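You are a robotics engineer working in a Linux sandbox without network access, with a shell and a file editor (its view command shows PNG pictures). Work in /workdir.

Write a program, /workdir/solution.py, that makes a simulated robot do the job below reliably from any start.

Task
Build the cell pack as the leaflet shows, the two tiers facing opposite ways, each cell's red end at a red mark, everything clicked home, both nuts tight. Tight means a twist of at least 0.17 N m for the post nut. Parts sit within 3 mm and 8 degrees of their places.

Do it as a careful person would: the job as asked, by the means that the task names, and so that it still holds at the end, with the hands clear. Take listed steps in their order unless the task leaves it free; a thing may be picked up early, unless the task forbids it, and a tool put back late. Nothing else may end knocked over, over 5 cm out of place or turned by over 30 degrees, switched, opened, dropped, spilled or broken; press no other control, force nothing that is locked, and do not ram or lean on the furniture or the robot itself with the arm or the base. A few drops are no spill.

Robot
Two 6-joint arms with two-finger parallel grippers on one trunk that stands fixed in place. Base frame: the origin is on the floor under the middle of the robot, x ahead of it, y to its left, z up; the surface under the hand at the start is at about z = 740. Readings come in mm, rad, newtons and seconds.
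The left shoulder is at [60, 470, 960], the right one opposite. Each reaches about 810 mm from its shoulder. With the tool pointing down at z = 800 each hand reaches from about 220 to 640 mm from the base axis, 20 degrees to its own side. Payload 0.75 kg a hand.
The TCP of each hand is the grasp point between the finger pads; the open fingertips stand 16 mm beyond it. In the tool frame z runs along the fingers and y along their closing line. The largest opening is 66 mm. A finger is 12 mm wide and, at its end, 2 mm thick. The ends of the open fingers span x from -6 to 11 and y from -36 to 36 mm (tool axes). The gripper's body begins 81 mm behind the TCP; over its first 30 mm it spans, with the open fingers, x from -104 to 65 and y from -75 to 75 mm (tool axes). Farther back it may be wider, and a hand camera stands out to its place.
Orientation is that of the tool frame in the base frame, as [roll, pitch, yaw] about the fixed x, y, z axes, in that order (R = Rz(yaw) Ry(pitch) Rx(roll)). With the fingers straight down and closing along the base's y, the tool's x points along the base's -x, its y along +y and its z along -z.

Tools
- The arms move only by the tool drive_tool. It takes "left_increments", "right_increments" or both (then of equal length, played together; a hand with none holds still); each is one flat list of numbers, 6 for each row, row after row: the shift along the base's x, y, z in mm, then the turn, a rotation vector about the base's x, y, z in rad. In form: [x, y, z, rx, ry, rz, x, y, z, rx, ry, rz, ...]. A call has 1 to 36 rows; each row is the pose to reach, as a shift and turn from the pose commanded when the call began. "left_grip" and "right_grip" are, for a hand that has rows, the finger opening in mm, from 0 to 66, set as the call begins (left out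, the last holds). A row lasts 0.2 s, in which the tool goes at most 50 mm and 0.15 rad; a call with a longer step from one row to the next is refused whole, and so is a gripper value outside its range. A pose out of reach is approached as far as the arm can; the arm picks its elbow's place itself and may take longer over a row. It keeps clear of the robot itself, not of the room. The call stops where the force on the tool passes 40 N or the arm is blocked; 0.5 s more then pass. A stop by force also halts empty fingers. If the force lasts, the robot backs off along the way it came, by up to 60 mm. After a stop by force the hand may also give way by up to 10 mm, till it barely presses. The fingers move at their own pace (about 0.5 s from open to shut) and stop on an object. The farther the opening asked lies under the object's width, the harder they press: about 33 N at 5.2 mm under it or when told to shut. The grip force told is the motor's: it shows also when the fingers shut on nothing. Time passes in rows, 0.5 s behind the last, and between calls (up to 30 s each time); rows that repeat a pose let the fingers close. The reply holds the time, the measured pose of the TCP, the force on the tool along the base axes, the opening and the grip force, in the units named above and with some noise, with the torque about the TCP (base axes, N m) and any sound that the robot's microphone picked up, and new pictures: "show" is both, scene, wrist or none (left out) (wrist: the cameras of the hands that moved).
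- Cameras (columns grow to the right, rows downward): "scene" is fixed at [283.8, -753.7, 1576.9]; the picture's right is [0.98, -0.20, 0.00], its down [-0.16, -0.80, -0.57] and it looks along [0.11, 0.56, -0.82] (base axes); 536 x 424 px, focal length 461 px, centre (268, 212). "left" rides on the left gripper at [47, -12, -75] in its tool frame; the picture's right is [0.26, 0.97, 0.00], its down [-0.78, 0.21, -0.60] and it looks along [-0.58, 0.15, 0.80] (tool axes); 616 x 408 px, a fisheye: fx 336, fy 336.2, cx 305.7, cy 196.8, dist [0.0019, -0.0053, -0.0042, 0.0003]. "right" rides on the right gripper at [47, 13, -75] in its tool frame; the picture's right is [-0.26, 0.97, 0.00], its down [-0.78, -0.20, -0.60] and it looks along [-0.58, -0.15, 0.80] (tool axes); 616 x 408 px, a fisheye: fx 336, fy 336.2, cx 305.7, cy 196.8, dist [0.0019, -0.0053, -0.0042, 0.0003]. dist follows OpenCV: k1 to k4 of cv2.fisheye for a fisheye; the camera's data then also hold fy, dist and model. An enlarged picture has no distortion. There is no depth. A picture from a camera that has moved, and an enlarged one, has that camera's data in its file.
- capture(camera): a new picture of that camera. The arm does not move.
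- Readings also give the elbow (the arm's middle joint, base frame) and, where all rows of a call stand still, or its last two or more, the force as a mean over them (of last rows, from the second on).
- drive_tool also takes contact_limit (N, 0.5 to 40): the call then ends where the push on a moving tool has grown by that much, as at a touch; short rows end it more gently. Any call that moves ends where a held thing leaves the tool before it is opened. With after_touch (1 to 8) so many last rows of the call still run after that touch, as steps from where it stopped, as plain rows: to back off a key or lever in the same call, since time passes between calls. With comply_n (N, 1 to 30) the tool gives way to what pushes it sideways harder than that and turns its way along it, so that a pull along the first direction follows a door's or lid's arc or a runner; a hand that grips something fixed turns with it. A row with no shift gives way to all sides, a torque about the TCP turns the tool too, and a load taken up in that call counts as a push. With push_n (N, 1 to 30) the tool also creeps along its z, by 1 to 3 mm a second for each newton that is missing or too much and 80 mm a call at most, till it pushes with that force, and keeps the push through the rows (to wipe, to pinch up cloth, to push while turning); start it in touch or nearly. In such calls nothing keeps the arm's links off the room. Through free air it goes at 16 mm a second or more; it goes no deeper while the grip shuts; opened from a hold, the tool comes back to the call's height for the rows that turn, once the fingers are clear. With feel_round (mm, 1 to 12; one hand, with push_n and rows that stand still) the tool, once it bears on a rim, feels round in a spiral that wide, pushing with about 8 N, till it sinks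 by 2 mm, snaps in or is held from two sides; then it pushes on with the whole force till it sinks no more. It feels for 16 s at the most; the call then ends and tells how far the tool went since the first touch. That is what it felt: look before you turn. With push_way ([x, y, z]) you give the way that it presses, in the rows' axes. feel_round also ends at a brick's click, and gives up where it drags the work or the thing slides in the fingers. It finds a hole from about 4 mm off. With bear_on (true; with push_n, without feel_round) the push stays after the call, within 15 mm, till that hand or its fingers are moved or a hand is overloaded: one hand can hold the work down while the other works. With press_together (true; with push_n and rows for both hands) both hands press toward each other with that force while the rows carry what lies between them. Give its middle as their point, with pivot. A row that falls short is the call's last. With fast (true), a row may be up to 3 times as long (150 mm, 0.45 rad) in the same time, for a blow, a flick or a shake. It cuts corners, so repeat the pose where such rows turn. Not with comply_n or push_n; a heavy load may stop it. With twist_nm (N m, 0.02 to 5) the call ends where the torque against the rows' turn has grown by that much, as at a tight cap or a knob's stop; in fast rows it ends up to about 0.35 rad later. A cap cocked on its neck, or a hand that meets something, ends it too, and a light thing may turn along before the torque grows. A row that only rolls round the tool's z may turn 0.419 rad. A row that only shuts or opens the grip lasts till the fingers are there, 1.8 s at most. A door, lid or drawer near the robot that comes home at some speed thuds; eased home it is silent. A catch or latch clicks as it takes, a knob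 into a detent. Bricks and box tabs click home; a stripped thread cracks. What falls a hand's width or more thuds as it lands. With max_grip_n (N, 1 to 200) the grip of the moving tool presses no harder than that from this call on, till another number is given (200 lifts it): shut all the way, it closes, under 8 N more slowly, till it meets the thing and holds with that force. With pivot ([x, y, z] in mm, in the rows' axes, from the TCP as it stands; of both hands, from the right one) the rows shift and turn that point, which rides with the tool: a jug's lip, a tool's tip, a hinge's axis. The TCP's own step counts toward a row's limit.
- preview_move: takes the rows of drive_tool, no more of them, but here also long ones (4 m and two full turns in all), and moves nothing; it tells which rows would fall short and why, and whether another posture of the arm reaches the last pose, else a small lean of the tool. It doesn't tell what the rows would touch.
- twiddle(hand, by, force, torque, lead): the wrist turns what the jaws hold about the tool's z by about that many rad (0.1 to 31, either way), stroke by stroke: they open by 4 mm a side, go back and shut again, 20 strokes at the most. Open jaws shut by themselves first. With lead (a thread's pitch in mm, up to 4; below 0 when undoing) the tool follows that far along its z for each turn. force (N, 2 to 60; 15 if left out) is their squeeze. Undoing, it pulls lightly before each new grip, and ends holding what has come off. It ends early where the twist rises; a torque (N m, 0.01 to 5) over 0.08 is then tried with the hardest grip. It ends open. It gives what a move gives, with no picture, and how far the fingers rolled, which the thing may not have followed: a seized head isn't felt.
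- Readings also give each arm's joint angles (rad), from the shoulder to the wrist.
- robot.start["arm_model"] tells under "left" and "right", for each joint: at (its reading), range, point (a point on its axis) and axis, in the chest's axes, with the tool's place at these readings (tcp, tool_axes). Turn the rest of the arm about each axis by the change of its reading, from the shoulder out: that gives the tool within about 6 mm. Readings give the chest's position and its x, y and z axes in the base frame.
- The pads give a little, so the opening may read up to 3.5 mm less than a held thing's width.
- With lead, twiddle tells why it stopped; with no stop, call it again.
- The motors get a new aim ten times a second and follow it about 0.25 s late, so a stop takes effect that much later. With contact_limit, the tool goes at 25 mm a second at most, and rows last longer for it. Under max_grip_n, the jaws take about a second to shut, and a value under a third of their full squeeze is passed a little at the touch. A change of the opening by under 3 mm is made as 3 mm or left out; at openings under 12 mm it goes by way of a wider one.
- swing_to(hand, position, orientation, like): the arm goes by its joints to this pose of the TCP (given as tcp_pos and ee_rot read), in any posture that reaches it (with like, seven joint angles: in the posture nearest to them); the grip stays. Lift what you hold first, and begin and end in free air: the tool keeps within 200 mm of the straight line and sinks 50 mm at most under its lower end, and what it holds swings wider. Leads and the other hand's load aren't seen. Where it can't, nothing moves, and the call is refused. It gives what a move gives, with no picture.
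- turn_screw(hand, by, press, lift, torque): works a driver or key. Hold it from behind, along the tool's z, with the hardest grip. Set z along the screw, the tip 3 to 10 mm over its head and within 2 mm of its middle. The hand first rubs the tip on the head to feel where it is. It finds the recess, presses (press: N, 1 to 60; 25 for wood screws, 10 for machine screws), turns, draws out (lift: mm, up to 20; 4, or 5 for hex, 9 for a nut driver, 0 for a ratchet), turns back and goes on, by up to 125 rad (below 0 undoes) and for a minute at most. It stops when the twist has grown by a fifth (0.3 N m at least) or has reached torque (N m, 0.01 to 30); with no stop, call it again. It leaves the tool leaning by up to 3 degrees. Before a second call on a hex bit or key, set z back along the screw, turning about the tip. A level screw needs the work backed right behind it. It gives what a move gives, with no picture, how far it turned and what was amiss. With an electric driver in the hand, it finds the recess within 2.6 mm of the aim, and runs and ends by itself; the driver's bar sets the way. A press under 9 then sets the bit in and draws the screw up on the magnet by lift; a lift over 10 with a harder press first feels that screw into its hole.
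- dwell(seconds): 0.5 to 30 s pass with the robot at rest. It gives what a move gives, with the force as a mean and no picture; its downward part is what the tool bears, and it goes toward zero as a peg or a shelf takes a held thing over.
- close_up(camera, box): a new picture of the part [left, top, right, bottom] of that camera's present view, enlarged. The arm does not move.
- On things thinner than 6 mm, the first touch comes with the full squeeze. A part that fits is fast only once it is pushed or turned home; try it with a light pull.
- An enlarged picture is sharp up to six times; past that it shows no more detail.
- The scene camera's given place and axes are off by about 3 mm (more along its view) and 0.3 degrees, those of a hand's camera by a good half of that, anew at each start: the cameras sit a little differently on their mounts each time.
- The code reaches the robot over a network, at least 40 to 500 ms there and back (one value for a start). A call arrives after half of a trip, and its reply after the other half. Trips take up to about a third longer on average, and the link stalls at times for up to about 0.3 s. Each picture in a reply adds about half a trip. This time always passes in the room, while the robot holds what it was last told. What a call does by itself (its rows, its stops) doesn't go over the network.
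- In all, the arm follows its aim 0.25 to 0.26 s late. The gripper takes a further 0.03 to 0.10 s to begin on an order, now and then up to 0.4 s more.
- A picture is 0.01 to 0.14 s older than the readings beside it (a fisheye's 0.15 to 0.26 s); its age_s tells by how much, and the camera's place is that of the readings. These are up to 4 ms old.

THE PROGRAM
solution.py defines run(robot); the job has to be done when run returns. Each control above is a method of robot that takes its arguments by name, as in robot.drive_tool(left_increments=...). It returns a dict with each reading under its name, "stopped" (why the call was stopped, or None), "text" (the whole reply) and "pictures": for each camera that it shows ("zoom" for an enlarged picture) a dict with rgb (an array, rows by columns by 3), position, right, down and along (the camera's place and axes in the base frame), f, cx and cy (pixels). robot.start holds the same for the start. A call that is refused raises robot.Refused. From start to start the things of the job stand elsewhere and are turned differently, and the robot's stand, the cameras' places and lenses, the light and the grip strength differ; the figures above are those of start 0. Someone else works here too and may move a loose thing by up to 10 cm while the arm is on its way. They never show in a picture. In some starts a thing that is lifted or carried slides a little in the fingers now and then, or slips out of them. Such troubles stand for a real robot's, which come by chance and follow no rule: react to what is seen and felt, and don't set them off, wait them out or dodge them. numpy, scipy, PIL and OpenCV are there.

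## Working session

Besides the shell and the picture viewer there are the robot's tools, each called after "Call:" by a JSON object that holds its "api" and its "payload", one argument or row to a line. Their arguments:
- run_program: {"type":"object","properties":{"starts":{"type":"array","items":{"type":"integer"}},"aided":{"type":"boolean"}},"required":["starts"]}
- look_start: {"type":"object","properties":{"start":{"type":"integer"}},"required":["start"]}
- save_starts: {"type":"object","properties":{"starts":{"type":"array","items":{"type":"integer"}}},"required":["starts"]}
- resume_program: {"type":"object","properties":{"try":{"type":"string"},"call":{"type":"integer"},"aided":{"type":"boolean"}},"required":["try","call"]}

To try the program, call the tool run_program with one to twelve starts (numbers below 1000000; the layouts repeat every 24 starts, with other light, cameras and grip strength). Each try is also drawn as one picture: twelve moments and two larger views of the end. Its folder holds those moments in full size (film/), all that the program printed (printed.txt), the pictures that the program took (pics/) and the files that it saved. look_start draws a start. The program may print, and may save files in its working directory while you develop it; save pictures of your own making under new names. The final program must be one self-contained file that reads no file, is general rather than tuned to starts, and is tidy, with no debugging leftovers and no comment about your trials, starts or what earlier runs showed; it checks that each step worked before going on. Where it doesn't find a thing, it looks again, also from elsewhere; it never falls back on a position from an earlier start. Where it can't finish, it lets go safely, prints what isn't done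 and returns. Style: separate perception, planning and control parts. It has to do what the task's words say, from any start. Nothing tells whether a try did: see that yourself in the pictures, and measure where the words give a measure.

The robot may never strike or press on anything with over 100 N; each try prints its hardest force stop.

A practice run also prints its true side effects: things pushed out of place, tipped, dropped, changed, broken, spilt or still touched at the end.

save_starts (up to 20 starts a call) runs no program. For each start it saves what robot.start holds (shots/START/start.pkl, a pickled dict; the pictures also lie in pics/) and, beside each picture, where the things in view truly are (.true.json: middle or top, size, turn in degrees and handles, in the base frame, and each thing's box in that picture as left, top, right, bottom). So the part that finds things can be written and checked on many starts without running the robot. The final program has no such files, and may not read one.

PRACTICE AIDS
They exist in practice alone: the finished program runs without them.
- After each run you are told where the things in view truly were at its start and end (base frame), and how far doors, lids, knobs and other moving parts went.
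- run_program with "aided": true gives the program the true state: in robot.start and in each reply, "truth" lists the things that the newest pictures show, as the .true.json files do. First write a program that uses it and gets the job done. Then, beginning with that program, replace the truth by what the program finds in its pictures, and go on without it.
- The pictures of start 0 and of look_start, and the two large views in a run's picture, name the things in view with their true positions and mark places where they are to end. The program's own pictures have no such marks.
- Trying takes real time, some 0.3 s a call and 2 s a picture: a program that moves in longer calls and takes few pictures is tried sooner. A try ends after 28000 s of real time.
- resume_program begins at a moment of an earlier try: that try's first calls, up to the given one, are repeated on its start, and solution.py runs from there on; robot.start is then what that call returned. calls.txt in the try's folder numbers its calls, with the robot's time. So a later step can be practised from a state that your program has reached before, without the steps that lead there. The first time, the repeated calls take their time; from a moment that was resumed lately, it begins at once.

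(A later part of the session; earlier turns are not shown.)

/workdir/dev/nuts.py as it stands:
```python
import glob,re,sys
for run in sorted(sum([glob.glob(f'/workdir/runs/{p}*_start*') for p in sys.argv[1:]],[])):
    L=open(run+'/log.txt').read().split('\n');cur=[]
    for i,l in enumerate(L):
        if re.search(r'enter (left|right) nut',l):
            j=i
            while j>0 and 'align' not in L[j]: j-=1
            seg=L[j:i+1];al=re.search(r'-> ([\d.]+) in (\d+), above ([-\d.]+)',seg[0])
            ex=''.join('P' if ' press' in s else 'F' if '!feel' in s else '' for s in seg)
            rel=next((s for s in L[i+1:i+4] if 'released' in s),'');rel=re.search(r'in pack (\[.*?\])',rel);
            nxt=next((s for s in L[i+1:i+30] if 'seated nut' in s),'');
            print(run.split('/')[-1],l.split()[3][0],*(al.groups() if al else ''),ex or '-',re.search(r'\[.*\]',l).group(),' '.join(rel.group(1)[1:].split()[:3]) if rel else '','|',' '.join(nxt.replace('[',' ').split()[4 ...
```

```bash
cd /workdir
awk '/checkpoint left nut/,0' runs/047_start48/log.txt | grep -E "approach|drag|FAILED|enter|!!|seated|press|checkpoint|align|sink|feel|STOP|open side" | cut -c1-135 | head -90
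```

```text
 1425 c841 == checkpoint left nut
 1425 c841 approach r nut(356 -239 762 y-0 e26) cost 0.02 tilts 3 0 w 22.50 34.50 to right nut
 1461 c866   align 1.55 -> 0.02 in 5, above 7.7
 1463 c867   sink 14.69 [-1.3  -0.54 -9.73] F [-2.0, -1.2, 7.1]
 1465 c870   enter right nut 0.00 [5.52] aside 1.5 !!
 1476 c881   align 1.50 -> 0.04 in 1, above 4.8
 1478 c882   sink 11.85 [-0.59 -0.41 -6.52] F [-0.9, -1.5, 6.7]
 1480 c885   enter right nut 0.00 [5.45] aside 1.4 !!
 1492 c897   align 1.28 -> 0.22 in 2, above 5.5
 1494 c898   sink 12.52 [-0.53 -0.57 -7.51] F [-2.2, -2.7, 7.4]
 1496 c901   enter right nut 0.00 [5.31] aside 1.4 !!
 1505 c911   align 1.32 -> 0.27 in 1, above 7.1
 1507 c912   sink 14.11 [-0.92 -1.31 -8.69] F [-9.5, -7.5, 5.8]
 1509 c915   enter right nut 0.00 [5.38] aside 1.5 !!
 1519 c925   align 0.95 -> 0.32 in 1, above 5.0
 1521 c926   sink 12.03 [-0.54 -0.55 -7.03] F [-2.5, -2.4, 7.4]
 1523 c929   enter right nut 0.00 [5.37] aside 1.4 !!
 1526 c931 FAILED the right nut does not go into its place
 1540 c940   sink 9.65 [-0.06 -0.13 -2.82] F [-5.5, -6.2, 9.4]
 1548 c947 approach r nut(390 -96 764 y-0 e25) cost 0.00 tilts 1 0 w 22.50 34.50 to right nut
 1585 c968   align 1.60 -> 0.28 in 1, above 6.9
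 1587 c969   sink 13.90 [-1.72 -0.23 -8.49] F [-11.9, -9.9, 6.5]
 1589 c972   enter right nut 0.00 [5.27] aside 1.3 
 1600 c980   seated nut 0.81 186 [ 0.24  0.24  5.87 -0.66  0.47 -0.  ]
 1622 c993   seated nut 0.78 188 [ 0.16  0.18  4.43 -0.43  0.23 -0.  ]
 1640 c1004   seated nut 0.76 181 [ 0.1   0.14  3.57 -0.44  0.22  0.  ]
 1662 c1017   seated nut 0.75 178 [ 0.15  0.15  2.66 -0.49  0.27 -0.  ]
 1682 c1028   seated nut 0.69 167 [ 0.12 -0.26  1.85  0.49  0.3  -0.01]
 1704 c1038   seated nut 0.66 159 [ 0.05 -0.31  0.72  0.59  0.06  0.01]
 1723 c1046 STOPPED drive_tool stopped in row 23 (right hand): the torque grew by the amount asked; the commanded pose is now the measu
 1728 c1051   seated nut 0.61 148 [ 0.13 -0.22  0.64  0.34  0.38 -0.02]
 1741 c1064 == checkpoint right nut
 1741 c1064 approach r yell(440 -393 755 y108 e47) cost 2.96 tilts 37 53 w 28.80 40.80 to yellow fuse
 1779 c1090   align 1.89 -> 0.66 in 8, above 8.7
 1780 c1091   sink 4.18 [-0.52 -1.14 -5.24] F [-3.1, -3.7, 2.5]
 1783 c1094   align 0.71 -> 0.16 in 3, above 6.0
 1785 c1095   sink 13.04 [-0.2  -1.53 -8.34] F [-1.2, 0.6, 7.8]
 1788 c1097   press 3 [ 0.09 -0.05  1.49] from [ 0.26 -0.44  2.71] tilt53 [3. 8. 7.]
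 1791 c1100   enter yellow fuse 0.00 [7.7 7.7] aside 1.1 
 1798 c1104   press 16 [ 0.54 -0.1   0.07] from [0.97 0.55 7.7 ] tilt52 [ 2. -0. 20.]
 1802 c1107 == checkpoint yellow fuse
 1802 c1107 approach r gree(301 -63 751 y-135 e29) cost 4.13 tilts 32 30 w 28.80 40.80 to [282.    79.1  744.45]
 1826 c1122   sink 9.02 [-0.78  0.46 -2.53] F [-5.0, -7.8, 9.0]
 1830 c1126 approach l gree(282 90 745 y-180 e57) cost 3.69 tilts 45 45 w 28.80 40.80 to green fuse
 1868 c1148   align 1.55 -> 0.30 in 2, above 4.6
 1870 c1149   sink 11.62 [-0.33  0.35 -6.99] F [-4.6, 9.2, 5.6]
 1873 c1151   press 3 [-0.07 -0.26 -0.16] from [ 0.13 -0.23  2.63] tilt46 [  5. -10.   5.]
 1876 c1154   enter green fuse 0.00 [5.8  5.88] aside 0.5 
 1882 c1158   press 16 [-0.72 -0.06 -0.41] from [ 0.11 -0.45  5.84] tilt47 [ 3. -4. 20.]
 1885 c1161 == checkpoint green fuse
 1885 c1161 !! clarify cove(385 -12 762 y-100 e0)
 1900 c1167 !! clarify cove(386 -13 762 y-98 e0)
 1907 c1171 !! clarify cove(386 -12 761 y-100 e0)
 1920 c1176 !! clarify cove(386 -12 761 y-99 e0)
 1928 c1180 !! clarify cove(385 -11 758 y-99 e0)
 1948 c1189 FAILED no hand can get at the cover
 1956 c1195 !! clarify cove(386 -12 761 y-99 e0)
 1962 c1199 !! clarify cove(386 -12 761 y-99 e0)
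 1971 c1203 !! clarify cove(385 -11 758 y-99 e0)
 1979 c1207 !! clarify cove(386 -12 761 y-100 e0)
 1992 c1212 !! clarify cove(386 -12 761 y-99 e0)
 2000 c1216 FAILED no hand can get at the cover
 2009 c1222 !! clarify cove(385 -11 758 y-99 e0)
 2019 c1226 !! clarify cove(386 -12 761 y-99 e0)
 2029 c1230 !! clarify cove(386 -12 761 y-99 e0)
 2038 c1234 !! clarify cove(386 -13 761 y-99 e0)
 2043 c1238 !! clarify cove(386 -12 761 y-99 e0)
 2053 c1242 FAILED no hand can get at the cover
 2060 c1248 !! clarify cove(386 -12 761 y-99 e0)
 2070 c1252 !! clarify cove(386 -13 760 y-99 e0)
 2075 c1256 !! clarify cove(386 -12 761 y-99 e0)
 2085 c1261 !! clarify cove(386 -12 761 y-99 e0)
 2095 c1265 !! clarify cove(386 -13 760 y-99 e0)
 2100 c1269 FAILED no hand can get at the cover
 2111 c1275 !! clarify cove(386 -12 761 y-99 e0)
 2118 c1279 !! clarify cove(386 -12 761 y-99 e0)
 2127 c1283 !! clarify cove(386 -13 761 y-99 e0)
 2134 c1287 !! clarify cove(386 -12 762 y-100 e0)
 2146 c1292 !! clarify cove(386 -12 761 y-99 e0)
 2155 c1296 FAILED no hand can get at the cover
 2166 c1302 !! clarify cove(386 -12 761 y-99 e0)
 2173 c1306 !! clarify cove(386 -12 761 y-99 e0)
 2179 c1310 !! clarify cove(386 -12 761 y-99 e0)
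 2188 c1314 !! clarify cove(386 -12 760 y-99 e0)
 2193 c1318 !! clarify cove(386 -12 761 y-99 e0)
 2203 c1322 FAILED no hand can get at the cover
```

```bash
cd /workdir; python3 dev/nuts.py 047 | cut -c1-110;  grep -h -E "enter (left|right) nut" runs/047*/log.txt | awk '{print $7,$9,$10}' | tr '\n' ';'
```

```text
047_start48 l 0.22 0 3.7 - [5.33] 0.61 99.64 62.74 | 0.66 156 0.23 0.38 4.23
047_start48 r 0.02 5 7.7 - [5.52]  | 
047_start48 r 0.04 1 4.8 - [5.45]  | 
047_start48 r 0.22 2 5.5 - [5.31]  | 
047_start48 r 0.27 1 7.1 - [5.38]  | 
047_start48 r 0.32 1 5.0 - [5.37]  | 0.81 186 0.24 0.24 5.87
047_start48 r 0.28 1 6.9 - [5.27] 0.8 -97.74 62.69 | 0.81 186 0.24 0.24 5.87
047_start51 l 1.00 5 8.0 - [5.48] 0.04 98.73 62.84 | 0.70 173 -0.02 0.17 5.07
047_start51 r 0.08 5 6.7 - [5.45] 1.22 -98.52 62.9 | 0.73 180 0.58 -0.11 5.14
047_start52 l 0.27 6 7.9 - [5.51] 0.07 98.87 62.83 | 0.64 148 0.46 0.23 4.88
047_start52 r 0.31 5 6.1 - [5.44] -1.37 -98.88 62.85 | 0.70 161 -0.61 -0.08 5.13
047_start53 l 0.23 3 -0.2 - [5.3] -0.26 99.14 62.93 | 0.70 164 -0.22 0.17 4.23
047_start53 r 0.18 2 2.5 - [5.33] -0.34 -98.74 62.88 | 0.71 173 -0.35 0.25 5.06
047_start55 l 0.86 8 -0.5 - [5.69] -0.46 98.59 63.25 | 0.59 141 -0.58 -0.19 4.32
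047_start55 r 0.18 1 2.7 - [5.72] -0.71 -99.87 63.59 | 0.67 166 -0.71 -0.04 4.15
047_start56 l 0.34 0 2.3 - [5.55] -0.1 98.61 63.02 | 0.70 163 -0.1 -0.16 5.09
047_start56 r 0.94 5 4.2 - [5.71] 0.42 -99.65 63.16 | 0.67 154 -0.15 -0.15 4.79
047_start58 l 0.31 2 7.8 - [4.71] 0.28 99.37 62.44 | 0.69 149 0.19 0.26 4.54
047_start58 r 0.05 8 3.0 - [5.44] 0.48 -98.17 62.96 | 0.77 164 0.01 0.16 5.17
047_start61 l 0.73 5 -1.4 - [5.81] -0.65 98.27 63.39 | 0.72 167 -0.63 -0.29 5.1
047_start61 r 0.31 1 2.1 - [5.82] -0.19 -100.29 63.17 | 0.73 181 -0.35 -0.2 4.76
047_start62 l 0.41 8 6.6 - [5.81] 1.01 99.8 63. | 0.75 166 0.1 0.37 4.49
047_start62 r 0.15 2 5.4 - [5.62] 0.62 -98.11 63.01 | 0.74 180 0.13 0.22 5.22
047_start63 l 1.79 5 8.3 - [5.74]  | 0.80 177 -0.45 -0.25 5.5
047_start63 l 0.30 1 4.7 - [6.59] -0.55 97.93 63.54 | 0.80 177 -0.45 -0.25 5.5
047_start63 r 0.34 4 6.0 - [6.] 0.81 -99.77 63.38 | 0.70 165 0.44 -0.37 4.56
047_start64 l 0.33 1 3.3 - [5.86]  | 0.64 154 -0.51 0.01 3.59
047_start64 l 0.15 6 5.4 - [6.03]  | 0.64 154 -0.51 0.01 3.59
047_start64 l 0.25 3 6.5 PF [6.08] -0.33 99.68 63.44 | 0.64 154 -0.51 0.01 3.59
047_start64 r 1.13 5 6.9 - [5.41] -0.98 -99.67 62.82 | 0.69 171 -0.55 -0.17 4.11
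047_start67 l 0.09 0 3.2 - [5.45] -0.92 99.28 63.11 | 0.66 154 -0.56 0.15 4.67
047_start67 r 0.24 2 4.4 - [5.88] 1.02 -99.08 63.28 | 0.73 157 0.32 0.16 5.59
[5.33] 0.7 ;[5.52] 1.5 !!;[5.45] 1.4 !!;[5.31] 1.4 !!;[5.38] 1.5 !!;[5.37] 1.4 !!;[5.27] 1.3 ;[5.48] 0.5 ;[5.45] 1.2 ;[5.51] 0.3 ;[5.44] 1.3 ;[5.3] 0.3 ;[5.33] 0.5 ;[5.69] 0.5 ;[5.72] 0.8 ;[5.55] 0.9 ;[5.71] 0.7 ;[4.71] 0.6 ;[5.44] 0.9 ;[5.81] 0.9 ;[5.82] 1.0 ;[5.81] 1.1 ;[5.62] 1.1 ;[5.74] 1.8 !!;[6.59] 1.0 ;[6.] 1.2 ;[5.86] 1.5 !!;[6.03] 1.7 !!;[6.08] 0.8 ;[5.41] 1.4 ;[5.45] 1.0 ;[5.88] 1.3 ;
```

```bash
cd /workdir; awk '/checkpoint looked/,/checkpoint near/' runs/047_start48/log.txt | grep -E "approach|drag|FAILED|!!|checkpoint|released|pack T" | cut -c1-135 | head -20; grep -o "cove([^)]*)" runs/047_start48/log.txt | head -3;  echo ==63; awk '/checkpoint yellow fuse/,0' runs/047_start63/log.txt | grep -E "approach|drag|FAILED|enter|!!|seated|press|checkpoint|feel|STOP|open side" | cut -c1-135 | head -90
```

```text
  267 c128 == checkpoint looked
  267 c128 approach l cell(445 85 759 y105 e49) cost 0.65 tilts 1 0 w 18.30 30.30 to [282.    36.   749.19]
  302 c147   released cell(280 31 748 y90 e86) in pack [-246.48  157.29   -2.      0.78    0.11   90.23] gap 29.90
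  304 c149 approach r plug(445 17 755 y-65 e25) cost 1.44 tilts 17 15 w 16.60 28.60 to [ 359.3 -180.   754.9]
  343 c169   released plug(349 -180 756 y-90 e49) in pack [-167.51  -61.1     5.77  127.02    0.21 -126.79] gap 28.70
  345 c171 approach l uppe(528 151 751 y180 e0) cost 0.69 tilts 0 0 w 11.00 23.00 to [558.   203.97 750.  ]
  381 c188   released uppe(554 205 751 y90 e0) in pack [ 27.17 324.82  -0.59   0.7    0.29  90.08] gap 23.10
  384 c190 approach r base(526 -120 759 y-0 e0) cost 0.92 tilts 30 30 w 9.80 21.80 to [490.   0. 750.]
  420 c205   released base(487 1 761 y1 e0) in pack [0. 0. 0. 0. 0. 0.] gap 21.80
  424 c208   pack True [-1.53 -0.09 -2.67  0.67 -0.49  0.02] [485.1    0.5  749.86]
  424 c208 == checkpoint near
cove(385 -12 762 y-100 e0)
cove(385 -12 762 y-100 e0)
cove(386 -13 762 y-98 e0)
==63
 2261 c1180 == checkpoint yellow fuse
 2261 c1180 approach r gree(323 -99 744 y-90 e66) cost 4.60 tilts 23 67 w 28.80 40.80 to green fuse
 2321 c1212   press 3 [-0.78 -0.41  1.07] from [-0.91 -1.24  4.07] tilt67 [-1.  1.  8.]
 2324 c1215   enter green fuse 0.00 [7.17 7.25] aside 0.6 
 2332 c1219   press 16 [-0.71  0.16  1.3 ] from [-0.54  0.01  7.21] tilt67 [ 5.  8. 21.]
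 2336 c1222 == checkpoint green fuse
 2336 c1222 approach r cove(329 2 753 y90 e0) cost 13.21 tilts 45 45 w 40.20 52.20 to [312.59 -94.05 780.  ]
 2380 c1242 approach r cove(328 -87 779 y57 e0) cost 3.39 tilts 39 52 w 20.00 32.00 to [ 462. -144.  750.]
 2423 c1262 approach r cove(463 -145 772 y-179 e0) cost 0.58 tilts 16 15 w 20.00 32.00 to cover
 2474 c1289   enter cover 0.00 [4.56 4.35] aside 1.0 
 2494 c1299 STOPPED drive_tool stopped in row 5 (right hand): the force on the tool passed its limit at 40 N (the readings are from aft
 2495 c1300   press 21 [ 1.78  2.56 12.3 ] from [2.39 1.45 8.28] tilt22 [-9. -8. -2.]
 2506 c1307   seated cover 0.34 74 [ 0.01  0.    1.2   0.03  0.02 -0.01]
 2516 c1313   seated cover 0.25 51 [ 0.03 -0.01  7.6   0.11  0.14 -0.04]
 2526 c1318   seated cover 0.40 81 [ 0.02  0.01  1.27 -0.05  0.02  0.02]
 2526 c1318 FAILED the cover does not sit in its place
 2537 c1324 approach l cove(465 9 835 y91 e0) cost 0.25 tilts 15 15 w 20.00 32.00 to cover
 2591 c1357   enter cover 0.00 [0.96 0.98] aside 0.8 
 2606 c1365   press 11 [-0.12 -0.1   4.27] from [-0.56  0.6   3.24] tilt15 [ 10. -10.  18.]
 2609 c1367 == checkpoint cover
 2609 c1367 approach l plug(340 73 745 y-121 e12) cost 4.06 tilts 23 67 w 16.60 28.60 to plug
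 2669 c1400   press 3 [ 1.32 -0.69  6.26] from [ 0.87 -0.61  6.12] tilt69 [ 1.  1. 10.]
 2683 c1401 STOPPED drive_tool stopped in row 2 (left hand): it sank and bears again, or is held from two sides; the commanded pose is 
 2684 c1402   !feel [  8.64   0.97 -11.65  -1.38  -0.98  -0.74]
 2690 c1407   enter plug 0.00 [2.86 2.92] aside 8.2 
 2700 c1412   press 21 [6.27 5.79 1.37] from [6.31 5.25 2.89] tilt69 [ 0.  4. 30.]
 2737 c1430   press 31 [ -4.54  -6.29 -18.61] from [-0.46 -0.41 -0.24] tilt0 [ 2.  4. 24.]
 2746 c1437   seated plug 0.24 35 [-0.09  0.52  4.48 -1.75 -0.31 -0.03]
 2754 c1442   seated plug 0.28 37 [-0.1   0.04 -0.04 -0.09  0.07 -0.05]
 2765 c1447   seated plug 0.26 36 [-0.22 -0.17 -0.44  0.32 -0.18  0.02]
 2765 c1447 FAILED the plug does not sit in its place
 2776 c1453 approach r plug(438 -48 833 y91 e43) cost 0.03 tilts 0 0 w 9.80 21.80 to plug
 2810 c1469 !! drag [ 30.64 -25.71   0.  ] [ 26.32 -16.08  -8.42   1.67  -0.09   1.11]
 2813 c1471 !! look_for plug(468 -42 814 y91 e25)
 2858 c1492 !! drag [-1.74 -9.85  0.  ] [ 0.39 -2.01  0.09  2.71 -1.33  0.39]
 2861 c1494 !! look_for plug(465 -48 814 y103 e44)
 2906 c1515 !! drag [-5.   -8.66  0.  ] [-1.83 -3.05  1.79  2.41 -1.25  0.25]
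 2909 c1517 !! look_for plug(468 -48 814 y102 e44)
 2954 c1538 !! drag [-1.74 -9.85  0.  ] [ 1.44 -3.22  0.11  2.42 -1.17  0.28]
 2957 c1540 !! look_for plug(465 -48 814 y100 e43)
 2983 c1550 FAILED no hand can get at the plug
 3017 c1567 !! drag [ 30.64 -25.71   0.  ] [ 29.56 -20.45  -8.62   0.87  -0.28   0.81]
 3020 c1569 !! look_for plug(469 -49 814 y101 e44)
 3047 c1580 !! clarify plug(471 -49 812 y86 e24)
 3078 c1595 !! drag [ 30.64 -25.71   0.  ] [ 28.62 -17.34 -10.02   1.29  -0.44   0.51]
 3080 c1597 !! look_for plug(469 -49 814 y86 e48)
 3101 c1606 !! clarify plug(469 -50 812 y80 e14)
 3131 c1621 !! drag [ 30.64 -25.71   0.  ] [ 29.99 -19.65 -10.15   1.23  -0.4    0.46]
 3134 c1623 !! look_for plug(468 -50 814 y81 e48)
 3154 c1632 FAILED no hand can get at the plug
 3166 c1639 !! clarify plug(471 -53 812 y83 e18)
 3199 c1656 !! drag [ 30.64 -25.71   0.  ] [ 27.77 -19.52 -10.05   0.84  -0.1    0.73]
 3202 c1658 !! look_for plug(469 -53 814 y84 e38)
 3222 c1667 approach r plug(471 -57 813 y93 e18) cost 8.62 tilts 46 45 w 16.60 20.10 to [ 385.41 -141.35  754.9 ]
 3269 c1690 !! drag [26.31 -9.58  0.  ] [ 25.1   -9.02 -17.25  -0.26   0.78   0.01]
 3272 c1692 !! look_for plug(471 -56 815 y92 e42)
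 3292 c1701 approach r plug(471 -57 813 y92 e22) cost 8.62 tilts 46 45 w 16.60 20.10 to [ 385.41 -141.35  754.9 ]
 3305 c1706 FAILED no hand can get at the plug
 3353 c1731 !! drag [26.31 -9.58  0.  ] [24.38 -4.29 -8.85  0.96 -0.24  0.77]
 3356 c1733 !! look_for plug(470 -57 815 y92 e51)
 3379 c1743 approach r plug(468 -56 812 y93 e22) cost 6.10 tilts 46 45 w 16.60 28.60 to [ 385.41 -141.35  754.9 ]
 3406 c1756 FAILED the fingers did not get hold of the plug
 3442 c1774 !! drag [ 37.59 -13.68   0.  ] [33.2  -3.42 -8.45  1.1  -0.57  1.01]
 3445 c1776 !! look_for plug(468 -59 813 y94 e36)
 3468 c1785 approach r plug(472 -58 812 y96 e20) cost 6.77 tilts 46 45 w 16.60 22.60 to [ 385.41 -141.35  754.9 ]
 3481 c1790 approach r plug(470 -57 814 y97 e44) cost 5.87 tilts 42 45 w 16.60 28.60 to [ 385.41 -141.35  754.9 ]
 3515 c1811 approach r plug(393 -146 757 y60 e33) cost 2.88 tilts 29 60 w 16.60 28.60 to plug
 3562 c1838   press 3 [1.41 1.08 6.37] from [ 0.62 -0.15  6.18] tilt61 [-1.  4. 12.]
 3579 c1839 STOPPED drive_tool stopped in row 2 (right hand): it sank and bears again, or is held from two sides; the commanded pose is
 3580 c1840   !feel [-3.29 -1.82 -8.35  1.24 -1.59  0.43]
 3583 c1843   enter plug 0.00 [2.43 2.34] aside 1.1 
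 3589 c1846   press 11 [-1.33 -0.13  1.39] from [-1.06  0.11  2.39] tilt61 [-3. -2. 21.]
 3593 c1849 == checkpoint plug
 3600 c1851 == checkpoint away
```

```bash
cd /workdir; ls; wc -l src/*.py
```

```text
dev
pics
runs
shots
solution.py
src
start0
v
   152 src/a_geometry.py
   214 src/b_parts.py
   305 src/c_vision.py
   197 src/d_arm.py
   140 src/e_world.py
   343 src/f_find.py
   269 src/g_plan.py
   259 src/h_control.py
   548 src/i_skills.py
   196 src/j_job.py
  2623 total
```

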